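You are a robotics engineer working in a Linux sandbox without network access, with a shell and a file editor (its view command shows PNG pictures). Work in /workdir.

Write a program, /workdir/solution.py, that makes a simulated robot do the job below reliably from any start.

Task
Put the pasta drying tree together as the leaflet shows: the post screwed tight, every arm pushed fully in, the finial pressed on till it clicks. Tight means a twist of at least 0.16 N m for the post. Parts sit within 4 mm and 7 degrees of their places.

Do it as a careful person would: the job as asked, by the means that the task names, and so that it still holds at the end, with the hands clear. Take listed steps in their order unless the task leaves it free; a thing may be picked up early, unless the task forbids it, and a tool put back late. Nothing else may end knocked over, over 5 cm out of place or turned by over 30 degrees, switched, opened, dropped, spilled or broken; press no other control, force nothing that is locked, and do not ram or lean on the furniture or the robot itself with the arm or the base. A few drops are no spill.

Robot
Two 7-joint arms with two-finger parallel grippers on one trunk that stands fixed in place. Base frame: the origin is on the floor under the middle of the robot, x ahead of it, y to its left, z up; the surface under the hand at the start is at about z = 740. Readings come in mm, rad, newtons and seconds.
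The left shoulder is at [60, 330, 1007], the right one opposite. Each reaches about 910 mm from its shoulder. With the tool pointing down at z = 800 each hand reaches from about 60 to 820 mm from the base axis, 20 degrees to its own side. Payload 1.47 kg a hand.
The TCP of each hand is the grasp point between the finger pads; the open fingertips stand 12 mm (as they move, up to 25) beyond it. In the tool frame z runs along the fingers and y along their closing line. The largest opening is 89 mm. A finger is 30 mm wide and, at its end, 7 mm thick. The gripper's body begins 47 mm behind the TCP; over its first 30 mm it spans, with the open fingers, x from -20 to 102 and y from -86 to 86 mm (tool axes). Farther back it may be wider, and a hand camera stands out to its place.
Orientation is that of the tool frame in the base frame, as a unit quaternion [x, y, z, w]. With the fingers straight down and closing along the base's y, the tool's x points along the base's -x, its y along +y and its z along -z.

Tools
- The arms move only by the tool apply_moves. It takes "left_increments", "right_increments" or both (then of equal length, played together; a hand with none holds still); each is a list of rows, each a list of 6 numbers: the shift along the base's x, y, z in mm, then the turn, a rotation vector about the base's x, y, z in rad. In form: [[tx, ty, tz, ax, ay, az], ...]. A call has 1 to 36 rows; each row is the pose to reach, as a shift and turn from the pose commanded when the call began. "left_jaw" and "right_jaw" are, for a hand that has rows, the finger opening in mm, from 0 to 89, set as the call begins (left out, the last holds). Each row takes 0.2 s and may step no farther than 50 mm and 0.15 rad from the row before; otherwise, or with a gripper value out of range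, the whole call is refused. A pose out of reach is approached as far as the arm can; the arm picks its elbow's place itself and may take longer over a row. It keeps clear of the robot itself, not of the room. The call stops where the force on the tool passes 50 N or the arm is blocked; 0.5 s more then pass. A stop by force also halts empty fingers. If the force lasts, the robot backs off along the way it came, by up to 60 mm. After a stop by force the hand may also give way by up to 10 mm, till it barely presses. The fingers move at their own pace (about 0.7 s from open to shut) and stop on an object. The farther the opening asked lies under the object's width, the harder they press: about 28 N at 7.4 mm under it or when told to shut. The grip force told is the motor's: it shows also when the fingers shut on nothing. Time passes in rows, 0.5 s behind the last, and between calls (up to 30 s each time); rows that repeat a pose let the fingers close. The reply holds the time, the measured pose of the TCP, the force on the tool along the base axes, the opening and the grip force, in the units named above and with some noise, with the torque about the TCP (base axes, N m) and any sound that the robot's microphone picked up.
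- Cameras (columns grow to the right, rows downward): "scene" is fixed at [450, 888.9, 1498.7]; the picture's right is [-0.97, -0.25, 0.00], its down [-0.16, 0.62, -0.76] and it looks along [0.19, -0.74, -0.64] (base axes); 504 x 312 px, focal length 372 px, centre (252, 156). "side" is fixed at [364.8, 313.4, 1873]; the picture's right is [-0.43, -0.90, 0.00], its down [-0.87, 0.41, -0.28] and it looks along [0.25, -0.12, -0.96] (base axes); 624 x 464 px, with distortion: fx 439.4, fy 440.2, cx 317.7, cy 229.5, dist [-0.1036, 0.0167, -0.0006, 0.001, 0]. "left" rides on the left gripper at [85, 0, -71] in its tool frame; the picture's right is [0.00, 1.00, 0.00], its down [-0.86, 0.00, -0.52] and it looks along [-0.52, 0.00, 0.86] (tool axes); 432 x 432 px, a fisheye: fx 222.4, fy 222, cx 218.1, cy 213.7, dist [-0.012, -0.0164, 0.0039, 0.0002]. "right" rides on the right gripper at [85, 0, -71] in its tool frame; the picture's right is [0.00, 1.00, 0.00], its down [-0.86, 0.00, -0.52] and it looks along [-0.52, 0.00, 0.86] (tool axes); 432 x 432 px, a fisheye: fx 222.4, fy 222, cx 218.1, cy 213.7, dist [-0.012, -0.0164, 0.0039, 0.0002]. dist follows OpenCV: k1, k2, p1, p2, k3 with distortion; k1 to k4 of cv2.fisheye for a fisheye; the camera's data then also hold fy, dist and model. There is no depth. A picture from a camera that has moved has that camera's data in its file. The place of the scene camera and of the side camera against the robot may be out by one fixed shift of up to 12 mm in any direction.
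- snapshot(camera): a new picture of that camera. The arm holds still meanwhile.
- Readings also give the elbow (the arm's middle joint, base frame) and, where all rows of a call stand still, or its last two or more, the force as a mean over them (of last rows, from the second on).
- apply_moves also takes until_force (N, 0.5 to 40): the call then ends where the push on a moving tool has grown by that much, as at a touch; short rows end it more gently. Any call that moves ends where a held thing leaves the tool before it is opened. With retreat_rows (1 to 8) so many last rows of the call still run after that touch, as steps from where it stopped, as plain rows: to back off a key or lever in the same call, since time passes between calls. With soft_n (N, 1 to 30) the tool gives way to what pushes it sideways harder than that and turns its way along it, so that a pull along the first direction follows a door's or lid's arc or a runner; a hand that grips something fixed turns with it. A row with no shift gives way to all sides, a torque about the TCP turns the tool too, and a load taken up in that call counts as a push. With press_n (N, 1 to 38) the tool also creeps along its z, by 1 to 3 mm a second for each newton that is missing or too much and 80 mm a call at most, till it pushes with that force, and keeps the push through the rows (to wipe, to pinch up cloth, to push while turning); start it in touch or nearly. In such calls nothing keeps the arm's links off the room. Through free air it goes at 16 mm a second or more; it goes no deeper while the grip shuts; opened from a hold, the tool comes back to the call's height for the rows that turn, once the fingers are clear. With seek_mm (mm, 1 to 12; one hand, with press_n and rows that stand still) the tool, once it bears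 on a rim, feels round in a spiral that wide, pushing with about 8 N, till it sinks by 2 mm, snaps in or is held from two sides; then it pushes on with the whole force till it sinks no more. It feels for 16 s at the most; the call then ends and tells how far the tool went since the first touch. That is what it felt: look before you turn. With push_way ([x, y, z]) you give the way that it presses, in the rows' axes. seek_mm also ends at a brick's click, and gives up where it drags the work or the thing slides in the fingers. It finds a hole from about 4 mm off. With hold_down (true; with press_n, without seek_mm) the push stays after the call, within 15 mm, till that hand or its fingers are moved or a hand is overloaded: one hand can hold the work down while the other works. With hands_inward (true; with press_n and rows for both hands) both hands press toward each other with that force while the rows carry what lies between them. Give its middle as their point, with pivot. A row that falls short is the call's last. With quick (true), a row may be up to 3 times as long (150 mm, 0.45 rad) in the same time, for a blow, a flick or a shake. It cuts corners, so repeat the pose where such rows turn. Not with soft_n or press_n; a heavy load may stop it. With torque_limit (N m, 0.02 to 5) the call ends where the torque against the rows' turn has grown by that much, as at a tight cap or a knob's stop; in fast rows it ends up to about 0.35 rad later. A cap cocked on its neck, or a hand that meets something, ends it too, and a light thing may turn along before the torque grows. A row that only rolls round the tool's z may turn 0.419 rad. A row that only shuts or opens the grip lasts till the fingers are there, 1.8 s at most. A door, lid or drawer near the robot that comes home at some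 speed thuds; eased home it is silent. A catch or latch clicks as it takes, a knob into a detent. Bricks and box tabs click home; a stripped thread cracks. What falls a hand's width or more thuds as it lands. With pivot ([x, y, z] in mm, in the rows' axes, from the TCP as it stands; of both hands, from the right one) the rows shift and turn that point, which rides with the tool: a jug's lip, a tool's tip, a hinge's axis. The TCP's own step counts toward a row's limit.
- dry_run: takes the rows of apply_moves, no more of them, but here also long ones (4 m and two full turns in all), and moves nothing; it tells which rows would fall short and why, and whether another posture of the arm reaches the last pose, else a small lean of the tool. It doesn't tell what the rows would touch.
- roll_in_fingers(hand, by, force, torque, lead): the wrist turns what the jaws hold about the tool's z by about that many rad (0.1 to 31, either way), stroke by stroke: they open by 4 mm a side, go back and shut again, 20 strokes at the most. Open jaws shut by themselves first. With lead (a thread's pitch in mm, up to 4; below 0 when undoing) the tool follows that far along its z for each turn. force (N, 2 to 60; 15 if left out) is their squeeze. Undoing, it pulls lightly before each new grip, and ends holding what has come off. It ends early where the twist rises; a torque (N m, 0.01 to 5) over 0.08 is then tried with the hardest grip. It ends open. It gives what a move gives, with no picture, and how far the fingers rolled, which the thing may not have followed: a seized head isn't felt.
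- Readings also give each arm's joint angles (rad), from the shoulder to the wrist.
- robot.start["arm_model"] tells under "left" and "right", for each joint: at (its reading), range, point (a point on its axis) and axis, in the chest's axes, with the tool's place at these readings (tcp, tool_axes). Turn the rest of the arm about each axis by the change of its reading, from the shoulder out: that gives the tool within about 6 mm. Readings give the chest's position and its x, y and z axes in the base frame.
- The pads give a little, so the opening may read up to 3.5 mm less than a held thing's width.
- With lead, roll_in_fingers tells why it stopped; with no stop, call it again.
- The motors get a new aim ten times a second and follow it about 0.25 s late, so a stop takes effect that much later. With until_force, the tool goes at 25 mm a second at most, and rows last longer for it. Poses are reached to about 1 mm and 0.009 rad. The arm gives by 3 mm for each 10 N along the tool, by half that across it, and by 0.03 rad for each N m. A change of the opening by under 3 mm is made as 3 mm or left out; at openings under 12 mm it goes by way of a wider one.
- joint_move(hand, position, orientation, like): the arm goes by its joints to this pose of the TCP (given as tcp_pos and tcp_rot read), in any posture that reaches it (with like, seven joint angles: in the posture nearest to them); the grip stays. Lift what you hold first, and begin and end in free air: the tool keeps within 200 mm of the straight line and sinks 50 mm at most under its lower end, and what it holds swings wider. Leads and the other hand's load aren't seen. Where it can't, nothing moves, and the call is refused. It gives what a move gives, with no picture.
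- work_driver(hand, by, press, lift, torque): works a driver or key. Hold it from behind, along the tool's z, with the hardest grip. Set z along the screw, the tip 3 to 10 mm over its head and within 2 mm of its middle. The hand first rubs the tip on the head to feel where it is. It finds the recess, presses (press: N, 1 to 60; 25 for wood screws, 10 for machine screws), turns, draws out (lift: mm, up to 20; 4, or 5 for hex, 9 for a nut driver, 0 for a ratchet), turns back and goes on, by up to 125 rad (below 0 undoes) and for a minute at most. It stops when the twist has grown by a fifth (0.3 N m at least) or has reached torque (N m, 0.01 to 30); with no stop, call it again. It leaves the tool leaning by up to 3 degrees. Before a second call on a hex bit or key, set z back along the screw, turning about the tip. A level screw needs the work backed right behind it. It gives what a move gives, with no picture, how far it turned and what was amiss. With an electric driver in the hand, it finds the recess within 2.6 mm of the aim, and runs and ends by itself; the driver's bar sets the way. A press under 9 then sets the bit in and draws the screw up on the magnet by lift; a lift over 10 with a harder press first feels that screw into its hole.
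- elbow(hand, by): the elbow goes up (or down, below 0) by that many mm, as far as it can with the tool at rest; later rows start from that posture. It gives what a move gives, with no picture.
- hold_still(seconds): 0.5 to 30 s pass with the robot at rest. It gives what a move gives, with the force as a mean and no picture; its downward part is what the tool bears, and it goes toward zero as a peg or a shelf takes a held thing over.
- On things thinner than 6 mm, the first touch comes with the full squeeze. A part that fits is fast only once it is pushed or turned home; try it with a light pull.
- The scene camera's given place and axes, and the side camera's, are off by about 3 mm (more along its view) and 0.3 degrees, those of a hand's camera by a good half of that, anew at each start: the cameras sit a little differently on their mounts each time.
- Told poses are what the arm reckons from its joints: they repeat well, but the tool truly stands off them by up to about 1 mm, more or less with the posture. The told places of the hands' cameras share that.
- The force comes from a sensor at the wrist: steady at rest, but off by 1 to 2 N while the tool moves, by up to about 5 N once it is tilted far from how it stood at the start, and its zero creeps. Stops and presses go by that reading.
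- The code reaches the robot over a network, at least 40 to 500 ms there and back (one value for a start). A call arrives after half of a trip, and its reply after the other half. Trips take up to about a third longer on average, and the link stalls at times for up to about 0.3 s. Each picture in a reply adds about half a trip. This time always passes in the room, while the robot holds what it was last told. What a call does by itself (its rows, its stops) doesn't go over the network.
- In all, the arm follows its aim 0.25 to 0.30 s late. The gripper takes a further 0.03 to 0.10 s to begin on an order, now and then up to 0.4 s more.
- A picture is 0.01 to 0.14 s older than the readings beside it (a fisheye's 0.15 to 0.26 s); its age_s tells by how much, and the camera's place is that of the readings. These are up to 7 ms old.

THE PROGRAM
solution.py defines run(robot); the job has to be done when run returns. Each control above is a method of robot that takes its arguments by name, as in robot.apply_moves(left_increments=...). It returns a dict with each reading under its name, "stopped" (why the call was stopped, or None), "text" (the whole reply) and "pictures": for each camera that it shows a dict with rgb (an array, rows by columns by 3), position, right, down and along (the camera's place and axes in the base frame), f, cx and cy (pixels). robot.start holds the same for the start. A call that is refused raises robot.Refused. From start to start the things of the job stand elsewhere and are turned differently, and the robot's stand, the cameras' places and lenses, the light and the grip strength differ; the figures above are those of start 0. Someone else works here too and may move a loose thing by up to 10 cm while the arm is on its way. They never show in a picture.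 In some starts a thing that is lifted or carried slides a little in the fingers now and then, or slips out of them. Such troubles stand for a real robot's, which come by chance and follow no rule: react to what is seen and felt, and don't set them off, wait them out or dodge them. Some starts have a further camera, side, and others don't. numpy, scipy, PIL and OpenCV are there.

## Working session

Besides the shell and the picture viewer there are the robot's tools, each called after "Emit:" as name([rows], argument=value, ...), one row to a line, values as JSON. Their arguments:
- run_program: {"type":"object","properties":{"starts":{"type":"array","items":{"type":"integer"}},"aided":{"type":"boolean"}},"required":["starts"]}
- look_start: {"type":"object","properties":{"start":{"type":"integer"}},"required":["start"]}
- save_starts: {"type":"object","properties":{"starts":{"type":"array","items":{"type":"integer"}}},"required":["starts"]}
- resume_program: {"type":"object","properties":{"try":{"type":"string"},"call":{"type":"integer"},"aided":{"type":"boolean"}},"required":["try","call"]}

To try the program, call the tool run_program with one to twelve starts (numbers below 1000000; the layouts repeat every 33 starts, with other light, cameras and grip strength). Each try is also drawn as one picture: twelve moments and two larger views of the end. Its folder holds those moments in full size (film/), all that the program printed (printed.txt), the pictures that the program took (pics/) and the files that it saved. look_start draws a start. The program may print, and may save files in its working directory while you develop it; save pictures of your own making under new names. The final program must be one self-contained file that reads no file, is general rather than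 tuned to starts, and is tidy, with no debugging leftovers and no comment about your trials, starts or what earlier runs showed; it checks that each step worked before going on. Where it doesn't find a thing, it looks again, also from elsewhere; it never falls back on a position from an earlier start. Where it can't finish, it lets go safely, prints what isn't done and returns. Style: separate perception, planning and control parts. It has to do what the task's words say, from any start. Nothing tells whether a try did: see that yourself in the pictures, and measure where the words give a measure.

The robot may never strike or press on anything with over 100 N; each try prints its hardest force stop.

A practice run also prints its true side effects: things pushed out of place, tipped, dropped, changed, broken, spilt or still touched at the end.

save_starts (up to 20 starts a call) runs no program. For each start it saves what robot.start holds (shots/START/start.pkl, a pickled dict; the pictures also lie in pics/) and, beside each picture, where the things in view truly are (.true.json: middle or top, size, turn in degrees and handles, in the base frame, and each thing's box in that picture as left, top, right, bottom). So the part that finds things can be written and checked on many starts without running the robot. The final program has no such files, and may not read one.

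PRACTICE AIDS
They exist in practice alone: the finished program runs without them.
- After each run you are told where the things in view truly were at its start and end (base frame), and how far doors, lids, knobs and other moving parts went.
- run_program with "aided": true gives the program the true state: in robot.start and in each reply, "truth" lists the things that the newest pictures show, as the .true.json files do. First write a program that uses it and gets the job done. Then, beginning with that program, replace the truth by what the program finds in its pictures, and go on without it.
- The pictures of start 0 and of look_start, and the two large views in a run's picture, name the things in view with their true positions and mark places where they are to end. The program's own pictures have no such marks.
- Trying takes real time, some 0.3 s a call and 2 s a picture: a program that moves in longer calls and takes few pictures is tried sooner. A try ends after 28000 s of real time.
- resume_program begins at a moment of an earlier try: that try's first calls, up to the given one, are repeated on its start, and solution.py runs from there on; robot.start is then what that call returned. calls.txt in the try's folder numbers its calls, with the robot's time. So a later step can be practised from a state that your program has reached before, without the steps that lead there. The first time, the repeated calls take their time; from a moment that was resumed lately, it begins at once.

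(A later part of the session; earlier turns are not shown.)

```bash
cd /workdir && sed -n 1,345p src/b_perception.py
```

```text
# =============================================================================
# Perception
# =============================================================================

class View:
    """One picture: its projection, its colour classes, and what is hidden in it."""

    def __init__(self, picture, mount_error=0.0):
        left, _, right = np.linalg.svd(np.array([picture[key] for key in ("right", "down", "along")], float))
        self.axes = left @ right
        self.position = np.array(picture["position"], float) + mount_error
        self.focal = np.array([picture["f"], picture.get("fy", picture["f"])])
        self.centre = np.array([picture["cx"], picture["cy"]]) - 0.5
        self.fisheye = picture.get("model") == "fisheye"
        self.dist = np.array(picture.get("dist", np.zeros(5)), float)
        rgb = picture["rgb"].astype(np.float32) + 2
        self.clear = np.ones(rgb.shape[:2], np.float32)
        if self.fisheye:
            rows, columns = np.indices(self.clear.shape)
            self.clear[np.hypot(columns - self.centre[0], rows - self.centre[1]) > 1.1 * self.focal[0]] = 0
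        self.maps = self.colour_maps(rgb)

    @staticmethod
    def colour_maps(rgb):
        """Colour measures relative to the table, which is the greenest large thing in view."""
        smooth = cv2.GaussianBlur(rgb, (0, 0), 0.7)
        tint = np.log(smooth[..., ::2] / smooth[..., 1:2])
        lit = (smooth[..., 1] > 35) & (smooth.max(-1) < 250)
        tints, greens = tint[lit][::5], smooth[lit][::5, 1]
        like = tints.sum(1) <= np.percentile(tints.sum(1), 15)
        for _ in range(4):
            table = np.median(tints[like], 0)
            distance = length(tints - table)
            like = distance <= max(0.08, distance.min())
        table_green = np.median(greens[like])
        red, blue = np.moveaxis(tint - table, -1, 0)
        light = np.log(smooth[..., 1] / table_green)
        warm = red - blue
        dark = ramp(warm, 0.4, 0.6) * ramp(light, -0.3, -0.6) * ramp(red, 0.25, 0.4)
        ground = ramp(warm, 0.28, 0.14) * ramp(red, 0.13, 0.07)
        maps = {
            "pale": ramp(warm, 0.14, 0.28) * ramp(red, 0.07, 0.15) * ramp(light, -1.3, -0.9) * (1 - dark),
            "dark": dark,
            "around pale": ground,
            "around dark": 1 - dark,
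            "table": ground * ramp(blue, 0.16, 0.09),
            "white": ramp(light, 0.15, 0.35) * ramp(warm, 0.2, 0.1) * ramp(red, 0.02, 0.08),
            "pale edge": (rgb[..., 0] - rgb[..., 2] * np.exp(table[0] - table[1])) / table_green,
            "dark edge": (rgb[..., 0] * np.exp(-table[0]) - 1.8 * rgb[..., 1]) / table_green,
            "gloom": -rgb.mean(-1) / table_green,
            "shade": -np.log(rgb.mean(-1) + 4),
        }
        return {name: image.astype(np.float32) for name, image in maps.items()}

    def project(self, points):
        x, y, z = np.moveaxis((points - self.position) @ self.axes.T, -1, 0)
        k = self.dist
        if self.fisheye:
            off = np.hypot(x, y) + 1e-9
            angle = np.minimum(np.arctan2(off, z), 1.5)
            a2 = angle * angle
            scale = angle * (1 + a2 * (k[0] + a2 * (k[1] + a2 * (k[2] + a2 * k[3])))) / off
            x, y = x * scale, y * scale
        else:
            x, y = x / np.maximum(z, 1), y / np.maximum(z, 1)
            r2 = np.minimum(x * x + y * y, 1.5)
            scale = 1 + r2 * (k[0] + r2 * (k[1] + r2 * k[4]))
            x, y = (x * scale + 2 * k[2] * x * y + k[3] * (r2 + 2 * x * x),
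                    y * scale + 2 * k[3] * x * y + k[2] * (r2 + 2 * y * y))
        return np.stack([x, y], -1) * self.focal + self.centre

    def read(self, name, pixels):
        """A colour measure at these pixels, and whether each of them is in sight."""
        flat = pixels.reshape(-1, 2).astype(np.float32)
        grid = np.resize(flat, (len(flat) // 1024 + 1, 1024, 2))
        value, clear = (cv2.remap(image, grid, None, cv2.INTER_LINEAR).ravel()[:len(flat)]
                        for image in (self.maps[name], self.clear))
        return value.reshape(pixels.shape[:-1]), clear.reshape(pixels.shape[:-1]) > 0.99

    def pixel_size(self, points):
        return length(points - self.position) / self.focal[0]

    def hide_balls(self, balls):
        distances = length(balls[:, :3] - self.position)
        ahead = (balls[:, :3] - self.position) @ self.axes[2] > 0
        for ball, distance in zip(balls[ahead], distances[ahead]):
            if distance > ball[3]:
                radius = self.focal[0] * np.arcsin(ball[3] / distance) + 2
                cv2.circle(self.clear, tuple(int(v) for v in self.project(ball[:3])), int(radius), 0, -1)

    def masked(self, layers):
        """The same view with more of it hidden. layers: (convex piece, whether to hide it), from back to front."""
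        clear = np.ones_like(self.clear)
        for cloud, hide in layers:
            if ((cloud - self.position) @ self.axes[2]).max() > 0:
                loop = np.round(self.project(self.outline(cloud))).astype(np.int32)
                cv2.fillPoly(clear, [loop], float(not hide))
                if hide:
                    cv2.polylines(clear, [loop], True, 0, 2)
        view = copy.copy(self)
        view.clear = self.clear * clear
        return view

    def outline(self, cloud):
        """Points on the contour of a convex piece, in order and about three pixels apart."""
        rays = unit(cloud - self.position)
        middle = unit(rays.mean(0))
        local = rays @ frame(middle, self.axes[1])
        flat = local[:, :2] / np.maximum(local[:, 2:], 0.05)
        hull = cv2.convexHull(flat.astype(np.float32), returnPoints=False)[:, 0]
        hull = np.append(hull, hull[0])
        run = np.append(0, np.cumsum(length(np.diff(rays[hull], axis=0)))) * self.focal[0]
        stops = np.linspace(0, run[-1], max(24, int(run[-1] / 3)), endpoint=False)
        return np.column_stack([np.interp(stops, run, column) for column in cloud[hull].T])

    def normals(self, loop):
        """The pixels of a closed contour and its outward normals in the picture."""
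        pixels = self.project(loop)
        along = unit(np.roll(pixels, -1, 0) - np.roll(pixels, 1, 0))
        normals = along[:, ::-1] * (1, -1)
        return pixels, normals * np.sign(np.sum(normals * (pixels - pixels.mean(0))))

    def contour(self, clouds):
        """Points and normals of the common contour of several convex pieces."""
        loops = [self.outline(cloud) for cloud in clouds]
        polygons = [self.project(loop).astype(np.float32) for loop in loops]
        points, normals = [], []
        for index, loop in enumerate(loops):
            pixels, outward = self.normals(loop)
            free = [all(cv2.pointPolygonTest(polygon, tuple(pixel), False) < 0
                        for other, polygon in enumerate(polygons) if other != index)
                    for pixel in pixels + 1.5 * outward]
            points.append(loop[free])
            normals.append(outward[free])
        return np.vstack(points), np.vstack(normals)

    def edges(self, name, points, normals, reach, least):
        """How far along each normal a measure drops; whether it does; whether that is in sight."""
        steps = np.arange(-reach - 2.5, reach + 2.6, 0.5)
        pixels = self.project(points)
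        along = normals[:, None, ::-1] * (1, -1)
        line = pixels[:, None] + steps[:, None] * normals[:, None]
        value, clear = self.read(name, np.stack([line - along, line, line + along]))
        value, clear = value.mean(0), clear.all(0)
        drop = value[:, 3:-7] - value[:, 7:-3]
        usable = clear[:, :-10] & clear[:, 5:-5] & clear[:, 10:]
        best = np.argmax(drop * usable * np.exp(-0.5 * (steps[5:-5] / reach) ** 2), 1)
        rows = np.arange(len(points))
        window = best[:, None] + np.arange(11)
        slope = np.maximum(-np.diff(value[rows[:, None], window]), 0) ** 2 + 1e-12
        offsets = (slope * (steps[window[:, 1:]] - 0.25)).sum(1) / slope.sum(1)
        in_sight = usable[:, usable.shape[1] // 2]
        return offsets, in_sight & usable[rows, best] & (drop[rows, best] > least), in_sight


def freedom(shifts=(), turns=()):
    """The ways in which a fit may move a thing: vectors as long as the spread expected."""
    return np.array([np.append(v, np.zeros(3)) for v in shifts] + [np.append(np.zeros(3), v) for v in turns])


def align(views, contour, pivot, ways, measure, least=0.06, reaches=(7, 4, 2.5, 2.5), swell=0.7):
    """Move a contour onto the edges in the views; blur may swell or shrink it by some pixels.

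    contour(view, rotation, shift) gives its points and normals after a rigid move.
    Returns the move, and the share of the contour in sight that then lies on edges.
    """
    amounts = np.zeros(len(ways) + 1)

    def move():
        step = amounts[:-1] @ ways
        rotation = turn(step[3:])
        return rotation, pivot + step[:3] - rotation @ pivot

    for reach in reaches:
        slopes, errors, in_sight = [], [], 0
        for view in views:
            points, normals = contour(view, *move())
            offsets, found, seen = view.edges(measure, points, normals, reach, least)
            in_sight += seen.sum()
            points, normals = points[found], normals[found]
            drift = ways[:, None, :3] + np.cross(ways[:, None, 3:], points - pivot)
            flow = (view.project(points + 1e-3 * drift) - view.project(points)) / 1e-3
            slopes.append(np.column_stack([(flow * normals).sum(-1).T, np.full(len(points), swell)]))
            errors.append(offsets[found] - swell * amounts[-1])
        slopes, errors = np.vstack(slopes), np.concatenate(errors)
        step = np.zeros(len(amounts))
        for scale in np.geomspace(reach, max(0.5, reach / 6), 8):
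            weights = 0.5 / (1 + ((errors - slopes @ step) / scale) ** 2) ** 2
            step = np.linalg.solve(slopes.T * weights @ slopes + np.eye(len(amounts)),
                                   slopes.T * weights @ errors - amounts)
        amounts += step
    agreeing = (np.abs(errors - slopes @ step) < 1.2).sum()
    return *move(), agreeing / in_sight if agreeing >= 10 else 0.0


def fit_part(views, shape, pose, ways, pivot=None, span=(-np.inf, np.inf)):
    """A part's pose refined on its outline within a span of its length, and the share that bears it out."""
    def contour(view, *move):
        moved = pose.moved(*move)
        points, normals = view.contour(shape.clouds(moved))
        along = (points - moved.foot) @ moved.axis
        within = (along > span[0]) & (along < span[1])
        return points[within], normals[within]

    pivot = pose.point(shape.length / 2) if pivot is None else pivot
    reach = np.clip(7 / min(view.pixel_size(pivot) for view in views), 7, 14)
    rotation, shift, share = align(views, contour, pivot, ways, shape.colour + " edge",
                                   reaches=(reach, 0.6 * reach, 3.5, 2.5, 2.5))
    return pose.moved(rotation, shift), share


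def right_way_round(views, shape, pose):
    """How clearly a lying part's pin shows at its top and not at its foot, from -1 to 1."""
    if pose.upright or shape.body == shape.length:
        return 0.0
    out = np.linspace(3, shape.length - shape.body - 2, 6)
    points, votes = pose.point(np.array([shape.body + out, -out])), []
    for view in views:
        view = view.masked((cloud, True) for cloud in shape.clouds(pose)[:-1])
        colour, seen = view.read(shape.colour, view.project(points))
        votes.append(((2 * colour - 1) * seen).sum(1) / (seen.sum(1) + 0.5) @ (0.5, -0.5))
    return np.mean(votes)


def fit_resting(views, shape, pose):
    """Refine a part that keeps its height and its slope, trying it end for end too; gives a score of up to 2."""
    poses, fits = [pose], []
    if shape is not DOWEL and not pose.upright:
        poses += [pose.reversed(span) for span in sorted({shape.body, shape.length})]
    for pose in poses:
        pose, share = fit_part(views, shape, pose, freedom([10 * X, 10 * Y], [] if pose.upright else [0.15 * UP]))
        fits.append((share + match(views, shape, pose.point(shape.length / 2)[None], pose.axis[None])[0], share, pose))
    return max(fits, key=lambda fit: fit[0] + 0.03 * (fit is fits[0]) + 0.2 * right_way_round(views, shape, fit[2]))


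def fit_in_space(views, shape, pose):
    """Refine a part whose height and slope are in doubt from two views; gives the share that bears it out too."""
    fits, middle = [], pose.point(shape.length / 2)
    ray = middle - views[0].position
    slopes = [] if pose.upright else [0.1 * UP, 0.12 * unit(np.cross(UP, pose.axis))]
    for height in TABLE + shape.radius + np.arange(0, 40, 7) if slopes else [middle[2]]:
        start = pose.shifted(ray * (height - middle[2]) / ray[2])
        fits.append(fit_part(views, shape, start, freedom(8 * np.eye(3), slopes)))
    pose, share = max(fits, key=lambda fit: fit[1])
    middle = pose.point(shape.length / 2)
    for height, lying in RESTING[shape]:
        if abs(middle[2] - height) < 2.5 and lying != pose.upright and (pose.upright or abs(pose.axis[2]) < 0.04):
            axis = level(heading_of(pose.axis)) if lying else UP
            pose = Pose(at_height(middle, height) - shape.length / 2 * axis, axis)
    return pose, share


def find_mount_error(pictures):
    """How far a hand's camera sits from its told place, in the tool frame, from the fingers' outline.

    pictures: (picture, tool rotation, tool position, opening) of an empty, wide open hand.
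    """
    views, clouds = [], {}
    for picture, rotation, position, opening in pictures:
        view = View(picture)
        view.position, view.axes = rotation.T @ (view.position - position), view.axes @ rotation
        tip, inner = fingertip(opening) - 0.5, opening / 2 + 0.35       # the edges are rounded
        corners = np.array(list(itertools.product((-FINGER_WIDTH / 2, FINGER_WIDTH / 2),
                                                  (inner, inner + FINGER_THICKNESS), (tip - 30, tip))))
        views.append(view)
        clouds[view] = [corners, corners * (1, -1, 1)]

    def contour(view, _, shift):
        points, normals = view.contour([cloud + shift for cloud in clouds[view]])
        keep = points[:, 2] - shift[2] > np.where(points[:, 0] - shift[0] < 0, -8, 6)
        return points[keep], normals[keep]

    _, shift, share = align(views, contour, np.zeros(3), freedom(3 * np.eye(3)), "gloom", 0.1,
                            reaches=(12, 8, 4, 2.5, 2.5), swell=0)
    return -shift, share


def match(views, shape, middles, axes):
    """How well the colours bear out a part at each of many poses: 1 at best."""
    slender = shape.length > 3 * shape.radius
    half = shape.length / 2
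    stations = np.linspace(-half + 5, half - 5, 8) if slender else np.zeros(1)
    angles = np.linspace(0, np.pi, 5 if slender else 9)[1:-1]
    total, weight, most = 0.0, 1e-6, 0.0
    for view in views:
        sight = unit(middles - view.position)
        across = unit(np.cross(axes, sight))
        ahead, cap = np.cross(sight, across), np.cross(axes, across)
        cap *= np.sign((cap * ahead).sum(-1, keepdims=True))
        rim, outward, depth = [], [], []
        for station, side in itertools.product(stations, (-1, 1)):
            radius = shape.radius_at(half + station)
            rim.append(middles + station * axes + side * radius * across)
            outward.append(side * across)
            depth.append(min(radius, 9))
        for angle, end in itertools.product(angles, (-1, 1)):
            radius = shape.radius_at(half + end * (half - 5))
            rim.append(middles + end * (half - 2) * axes
                       + radius * (np.cos(angle) * across + end * np.sin(angle) * cap))
            outward.append(np.cos(angle) * across + end * np.sin(angle) * ahead)
            depth.append(min(radius, 9))
        rim, outward = np.array(rim), np.array(outward)
        gap = 4 + 1.5 * view.pixel_size(middles)[:, None]
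        inner, inner_seen = view.read(shape.colour, view.project(rim - np.array(depth)[:, None, None] * outward))
        outer, outer_seen = view.read("around " + shape.colour, view.project(rim + gap * outward))
        score = ((inner * inner_seen).sum(0) / (inner_seen.sum(0) + 0.3)
                 * (outer * outer_seen).sum(0) / (outer_seen.sum(0) + 0.3))
        seen = (inner_seen & outer_seen).mean(0)
        total, weight, most = total + score * seen ** 2, weight + seen ** 2, np.maximum(most, seen)
    return total / weight * ramp(most, 0.2, 0.55)


def search(views, shape, spots, height, lying, count=1):
    """The best poses, with their scores, of a part whose middle is at this height over one of the spots."""
    middles = np.column_stack([spots, np.full(len(spots), height)])
    coloured = np.zeros(len(middles), bool)
    for view in views:
        value, seen = view.read(shape.colour, view.project(middles))
        coloured |= seen & (value > 0.5)
    headings = np.radians(np.arange(0, 180 if shape is DOWEL else 360, 6.0)) if lying else np.zeros(1)
    middles = middles[coloured]

    def scores(points, turns):
        return match(views, shape, points, level(turns) if lying else np.tile(UP, (len(points), 1)))

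    found = []
    if len(middles):
        rough = np.array([scores(middles, np.full(len(middles), heading)) for heading in headings])
        best, best_heading = rough.max(0), headings[rough.argmax(0)]
        nudges = np.array(list(itertools.product((-3, -1.5, 0, 1.5, 3), (-3, -1.5, 0, 1.5, 3), (0,),
                                                 (-0.06, -0.03, 0, 0.03, 0.06) if lying else (0,))))
        while len(found) < count + 2 and best.max() > 0.15:
            index = best.argmax()
            points, turns = middles[index] + nudges[:, :3], best_heading[index] + nudges[:, 3]
            fine = scores(points, turns)
            pick = np.argmax(fine - 0.002 * length(nudges))
            axis = level(turns[pick]) if lying else UP
            found.append((float(fine[pick]), Pose(points[pick] - shape.length / 2 * axis, axis)))
            offsets = middles - points[pick]
            along = np.clip(offsets @ axis, -shape.length / 2, shape.length / 2)
            best[length(offsets - along[:, None] * axis) < shape.radius + 8] = 0
    return sorted(found, key=lambda item: -item[0])[:count]


def grid(x_range, y_range, step):
```

```bash
cd /workdir && sed -n 345,690p src/b_perception.py
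```

```text
def grid(x_range, y_range, step):
    return np.stack(np.meshgrid(np.arange(*x_range, step), np.arange(*y_range, step), indexing="ij"), -1)


def find_parts(views, shape, spots, height, lying, count=1):
    """Poses of a part, best first, with a score; its middle is at this height over one of the spots."""
    fits = [fit_resting(views, shape, pose)
            for score, pose in search(views, shape, spots, height, lying, count) if score > 0.4]
    return sorted([(score, pose) for score, share, pose in fits if share > 0.35], key=lambda item: -item[0])


def find_table_edges(views):
    """The table's front edge and the wall behind it, as x at y = 0, and their common slope dx/dy."""
    spots = grid((200, 1300), (-360, 361), 6.0)
    points = np.concatenate([spots, np.full(spots.shape[:2] + (1,), TABLE)], -1)
    votes = seen_by = 0
    for view in views:
        value, seen = view.read("table", view.project(points))
        votes, seen_by = votes + value * seen, seen_by + seen
    bare = cv2.blur((votes / np.maximum(seen_by, 1)).astype(np.float32), (1, 3)) > 0.45
    seen = cv2.erode((seen_by > 0).astype(np.uint8), np.ones((7, 1))) > 0
    rises = np.diff(bare.astype(int), axis=0) * seen[1:]
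    edges = []
    for slope in np.linspace(-0.15, 0.15, 31):
        bins = np.round((spots[1:, :, 0] - 3 - slope * spots[1:, :, 1]) / 6).astype(int)
        counts = np.convolve(np.bincount(bins.ravel(), rises.ravel()), (0.7, 1, 0.7), "same")
        xs = 6.0 * np.arange(len(counts))
        front, back = np.argmax(counts * (xs < 600)), np.argmax(-counts * (xs > 750))
        edges.append((counts[front] - counts[back], xs[front], xs[back], slope))
    return max(edges)[1:]


def find_leaflet(views):
    """The middle of the leaflet's lower front edge and the heading toward its back, or None."""
    spots = grid((550, 1000), (-600, 601), 6.0).reshape(-1, 2)
    middles = np.column_stack([spots, np.full(len(spots), TABLE)])
    half, lean = LEAFLET_WIDTH / 2, LEAFLET_LEAN / LEAFLET_HEIGHT
    across = np.linspace(-half + 12, half - 12, 13)
    sheet = np.array([(lean * z, y, z) for y in across for z in (10, 30)])
    before = np.array([(-12, y, 0) for y in across])
    beside = np.array([(lean * 8, y, 8) for y in (-half - 14, half + 14)])

    def whiteness(points):
        readings = [view.read("white", view.project(points)) for view in views]
        return sum(value * seen for value, seen in readings) / (sum(seen for _, seen in readings) + 0.05)

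    middles = middles[(whiteness(middles + (5, 0, 10)) > 0.4) & (whiteness(middles - 15 * X) < 0.6)]
    best = (0.3, None)
    for heading in np.radians(np.arange(-25, 25.1, 1.5)) if len(middles) else ():
        on, front, ends = (whiteness(middles[:, None] + probes @ turn(heading * UP).T).mean(1)
                           for probes in (sheet, before, beside))
        score = on * (1 - front) * (1 - 0.9 * ends)
        if score.max() > best[0]:
            best = (score.max(), (middles[score.argmax()], heading))
    return best[1]


def head_surface(pose, angles, heights):
    """Points on the upright head, and the surface's normals there."""
    normals = level(angles) @ turn_onto(UP, pose.axis).T
    return pose.point(heights) + HEAD.radius * normals, normals


def find_hole_pattern(view, pose):
    """The heading of the head's lowest hole, and how far it stands out from the other headings."""
    step = np.radians(2.5)
    angles, heights = np.meshgrid(np.arange(144) * step, np.arange(18.0, 160.0))
    points, normals = head_surface(pose, angles, heights)
    shade, seen = view.read("shade", view.project(points))
    seen &= (unit(view.position - points) * normals).sum(-1) > 0.25
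    shade = np.ma.array(shade, mask=~seen)
    # The grain runs lengthwise, so each line of the surface is measured against its own trend.
    shade -= np.ma.median(shade, 0)
    trend = np.ma.median(shade, 1)
    rows = ~np.ma.getmaskarray(trend)
    if rows.sum() < 30:
        return 0.0, 0.0
    shade -= np.polyval(np.polyfit(heights[rows, 0], trend[rows], 2), heights)
    marked = ramp(np.abs(shade.filled(0)), 0.1, 0.3) - 0.35 * seen
    mouths = np.zeros(angles.shape)
    for height, angle in zip(HOLE_HEIGHTS, HOLE_ANGLES):
        mouths += np.hypot(heights - height, HEAD.radius * wrap(angles - angle)) < HOLE_RADIUS
    scores = np.array([(marked * np.roll(mouths, index, 1)).sum() for index in range(144)])
    best = scores.argmax()
    others = scores[np.abs(wrap((np.arange(144) - best) * step)) > 0.5]
    return best * step, (scores[best] - max(others.max(), 0)) / (mouths.sum() / 8)


def fit_hole(view, pose, hole, heading):
    """A hole's heading, how much higher it looks than it should, and the share of its upper edge that shows."""
    around = np.linspace(0, 2 * np.pi, 48, endpoint=False)
    mouth, _ = head_surface(pose, heading + np.arcsin(HOLE_RADIUS * np.cos(around) / HEAD.radius),
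                            HOLE_HEIGHTS[hole] + HOLE_RADIUS * np.sin(around))
    upper, pivot = np.sin(around) > 0.1, pose.point(HOLE_HEIGHTS[hole])

    def fit(rise):
        def contour(view, rotation, shift):
            loop = mouth @ rotation.T + shift + rise * UP
            return loop[upper], view.normals(loop)[1][upper]

        rotation, shift, share = align([view], contour, pivot, freedom([2 * UP], [0.15 * pose.axis]),
                                       "shade", 0.08, swell=0.3)
        return heading + turn_vector(rotation) @ pose.axis, rise + (rotation @ pivot + shift - pivot)[2], share

    return max(map(fit, (0, 4, -3)), key=lambda found: found[2])


def find_arm_pattern(views, world):
    """The heading of the head's lowest hole from the arms fitted so far, and how well each arm shows."""
    headings = np.radians(np.arange(0, 360, 1.5))
    scores = []
    for arm in world.fitted_arms():
        outward = level(headings + HOLE_ANGLES[arm.hole])
        middles = world.on_axis(arm.pose.foot[2]) + (ARM_START + DOWEL.length / 2) * outward
        scores.append(match(views, DOWEL, middles, outward))
    best = np.argmax(np.mean(scores, 0) - 0.04 * np.abs(wrap(headings - world.hole_heading)))
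    return headings[best], np.array(scores)[:, best]


class Eyes:
    """Takes pictures, and keeps what is known of the world true to them."""

    def __init__(self, robot, hands, world):
        self.robot, self.hands, self.world = robot, hands, world

    def hand_view(self, hand, picture=None):
        view = View(picture or hand.picture(), hand.rotation @ hand.mount_error)
        own = np.vstack([finger_balls(hand.opening), BODY_BALLS])
        view.hide_balls(np.vstack([place_balls(own, hand.rotation, hand.position), hand.other.balls()]))
        return view

    def fixed_view(self, camera):
        view = View(self.robot.snapshot(camera=camera)["pictures"][camera])
        view.hide_balls(np.vstack([hand.balls() for hand in self.hands]))
        return view

    def apart(self, views, part):
        """The views with the known parts hidden that would be taken for this one or stand before it."""
        world = self.world
        for hand in self.hands:
            if hand.part:
                hand.part.pose = hand.held_pose

        def layers(view):
            before = part.pose is None
            for other in sorted(world.parts("loose", "fitted", "held"), key=lambda other: (
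                    other.state == "held", other is not world.base,
                    -length((other.middle - view.position)[:2]).round(1), other.middle[2])):
                hide = other is not part and (before or other.shape.colour == part.shape.colour)
                before |= other is part
                yield from ((cloud, hide) for cloud in other.clouds())

        return [view.masked(layers(view)) for view in views]

    def learn_room(self):
        """From the lookouts: how the hands' cameras sit, and where the table and the leaflet are."""
        start, views = self.robot.start, []
        for hand in self.hands:
            picture = hand.picture()
            shots = [(picture, hand.rotation, hand.position, hand.opening)]
            if hand.side in start["pictures"]:
                shots.append((start["pictures"][hand.side],
                              Rotation.from_quat(start[hand.side + "_tcp_rot"]).as_matrix(),
                              np.array(start[hand.side + "_tcp_pos"]), start[hand.side + "_gripper_width"]))
            error, share = find_mount_error(shots)
            if share > 0.3:
                hand.mount_error = error
            views.append(self.hand_view(hand, picture))
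        self.world.front, self.world.wall, self.world.slope = find_table_edges(views)
        self.world.leaflet = find_leaflet(views)
        return views

    def colours(self, views, part):
        """How much of a part's colour shows at those points of its axis that are in sight."""
        points = part.pose.point(np.linspace(0.1, 0.9, 12) * part.shape.length)
        readings = [view.read(part.shape.colour, view.project(points)) for view in self.apart(views, part)]
        return np.concatenate([colour[seen] for colour, seen in readings])

    def shows(self, view, part):
        """Whether enough of a part's outline is in sight to measure it."""
        view = self.apart([view], part)[0]
        return view.edges(part.shape.colour + " edge", *view.contour(part.clouds()), 7, 0)[2].mean() > 0.25

    def is_gone(self, views, part):
        colours = self.colours(views, part)
        return len(colours) > 3 and colours.mean() < 0.5

    def confirm(self, views):
        """Forget the places of parts that are seen not to be there."""
        world = self.world
        for part in world.parts("loose"):
            score = match(self.apart(views, part), part.shape, part.middle[None], part.pose.axis[None])[0]
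            if part.doubted or (score < 0.45 and self.is_gone(views, part)):
                part.pose, part.doubted = None, False
        if world.base.pose is None:
            for part in world.parts("fitted"):
                part.pose = None

    def search(self, views):
        """Look for the parts whose places are not known; tells whether all are known then."""
        world = self.world
        spots = grid((250, 1200), (-640, 641), 5.0).reshape(-1, 2)
        spots = spots[world.inside_table(spots) > 0]
        if world.leaflet is not None:
            edge, heading = world.leaflet
            local = (spots - edge[:2]) @ turn(heading * UP)[:2, :2]
            spots = spots[(local[:, 0] < 0) | (np.abs(local[:, 1]) > LEAFLET_WIDTH / 2 + 40)]
        for shape, ways in RESTING.items():
            lost = [part for part in world.kit if part.shape is shape and part.pose is None and part.state == "loose"]
            if lost:
                bare, astray = self.apart(views, lost[0]), any(part.astray for part in lost)
                found = [(score - 0.05 * rank, pose) for rank, way in enumerate(ways if astray else ways[:1])
                         for score, pose in find_parts(bare, shape, spots, *way, len(lost)) if score > 1.15]
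                for _, pose in sorted(found, key=lambda item: -item[0]):
                    if lost and self.is_vacant(shape, pose):
                        part = lost.pop()
                        part.astray = astray
                        self.note(part, pose)
        return all(part.pose is not None for part in world.kit)

    def is_vacant(self, shape, pose):
        middle = pose.point(shape.length / 2)
        ball = np.append(middle, min(shape.radius, 12))
        return all(solid.gap(ball) > (-10 if other.shape is BASE else -4)
                   and (other.shape is not shape or length((other.middle - middle)[:2]) > 15)
                   for other in self.world.parts("loose", "fitted") for solid in other.solids(0))

    def note(self, part, pose):
        world = self.world
        part.pose = pose
        if part is world.base:
            world.place_tree(pose.foot)
        elif part.shape is DOWEL and not part.astray:
            world.slots = [slot for slot in world.slots
                           if length(slot.point(DOWEL.length / 2) - part.middle) > 20] + [pose]

    def find_near(self, view, part, radius):
        """Measure a loose part at or around its last place; tells whether it was found."""
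        views, shape = self.apart([view], part), part.shape
        score, share, pose = fit_resting(views, shape, part.pose)
        if share < 0.85:
            spots = part.middle[:2] + grid((-radius, radius + 1), (-radius, radius + 1), 5.0).reshape(-1, 2)
            found = find_parts(views, shape, spots, part.middle[2], not part.pose.upright)
            if found and found[0][0] > score + 0.05:
                score, pose = found[0]
            if score < 1.1 and share < 0.7:
                return False
        self.note(part, pose.reversed(shape.length) if shape is DOWEL and pose.axis @ part.pose.axis < 0 else pose)
        return True

    def follow(self, view, part):
        """Measure a loose part from close by, and see whether others in view have been moved."""
        if self.shows(view, part) and not self.find_near(view, part, 20):
            part.doubted = True
            raise Setback(f"the {part.shape.name} is not where it was")
        for other in self.world.parts("loose"):
            if other is not part and other.shape is not DOWEL and length(other.middle - view.position) < 420:
                if self.is_gone([view], other):
                    self.find_near(view, other, 120)

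    def triangulate(self, views, part):
        """Measure how a part has come to rest."""
        if self.find_near(views[0], part, 35):
            pose, share = fit_in_space(self.apart(views, part), part.shape, part.pose)
            if share > 0.5:
                part.pose = pose

    def measure_slide(self, hand, view):
        """See whether a part that is held upright has slid down between the pads by more than a little."""
        before, start, fits = hand.in_hand, hand.held_pose, []
        for guess in (0, 6, 12, 18):
            hand.in_hand = before.shifted(-guess * before.axis)
            pose, share = fit_part(self.apart([view], hand.part), hand.part.shape, hand.held_pose,
                                   freedom([(4 if guess else 0.5) * start.axis, 0.5 * hand.rotation[:, 1]]))
            fits.append((share - 0.1 * (guess > 0), (start.foot - pose.foot) @ start.axis))
        share, slide = max(fits)
        hand.in_hand = before.shifted(-slide * before.axis) if share > 0.35 and slide > 3.5 else before

    def measure_held(self, hand, view, touched=False):
        """Measure how a part sits between the pads. A touch has told how far it has slid along its axis."""
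        part, (x, y, z), axis = hand.part, hand.rotation.T, hand.held_pose.axis
        if part.shape is not DOWEL:
            self.measure_slide(hand, view)
        # Of a slim part, one picture cannot tell a slide along its axis from a sag.
        across, pitch = (2.5, 0.04) if part.shape is not DOWEL else (1.0, 0.06) if touched else (0.3, 0.006)
        ways = freedom([(0.3 if touched else 2.5) * axis, 0.4 * y, across * np.cross(axis, y)],
                       [pitch * y, 0.005 * x, 0.005 * z])
        pose, share = fit_part(self.apart([view], part), part.shape, hand.held_pose, ways, hand.position,
                               (-1, 30 if part.shape is DOWEL else np.inf))
        if share > 0.5:
            hand.in_hand = pose.seen_from(hand.rotation, hand.position)

    def measure_head(self, view, ways, above=-1.0):
        """Measure where the fitted head stands, from its outline above this height."""
        head = self.world.head
        pose, share = fit_part(self.apart([view], head), HEAD, head.pose, freedom(ways), span=(above, np.inf))
        if share > 0.45:
            self.world.place_tree(pose.foot)
        elif self.is_gone([view], head):
            self.world.base.doubted = True
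            raise Setback("the head is not where it was")

    def measure_holes(self, view):
        """Find which way the holes of the bare head face; tells whether that was clear."""
        heading, margin = find_hole_pattern(self.apart([view], self.world.head)[0], self.world.head.pose)
        if margin > 0.4:
            self.world.turn_head(heading)
        return margin > 0.4

    def measure_hole(self, view, hole):
        """Measure which way a hole faces; returns how much higher it looks than it should."""
        world = self.world
        heading, rise, share = fit_hole(self.apart([view], world.head)[0], world.head.pose, hole,
                                        world.hole_heading + HOLE_ANGLES[hole])
        if share < 0.5:
            if not world.fitted_arms():
                world.turn_head(None)
            raise Setback("the next hole is not where it should be")
        world.turn_head(heading - HOLE_ANGLES[hole])
        return rise

    def measure_arms(self, views):
        """Find which way the fitted arms point."""
        heading, scores = find_arm_pattern(views, self.world)
        if scores.mean() > 0.2:
            self.world.turn_head(heading)

    def protrusion(self, views, arm):
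        """Measure a fitted arm; returns how far it stands out more than it should, or None if it is not there."""
        ways = freedom([8 * arm.pose.axis, 0.5 * np.cross(UP, arm.pose.axis)], [0.04 * UP])
        pose, share = fit_part(self.apart(views, arm), DOWEL, arm.pose, ways, arm.pose.foot, (HOLE_DEPTH, np.inf))
        if share < 0.4:
            return None if self.is_gone(views, arm) else 0.0
        protrusion = (pose.foot - arm.pose.foot) @ arm.pose.axis
        self.world.turn_head(heading_of(pose.axis) - HOLE_ANGLES[arm.hole])
        return protrusion
```

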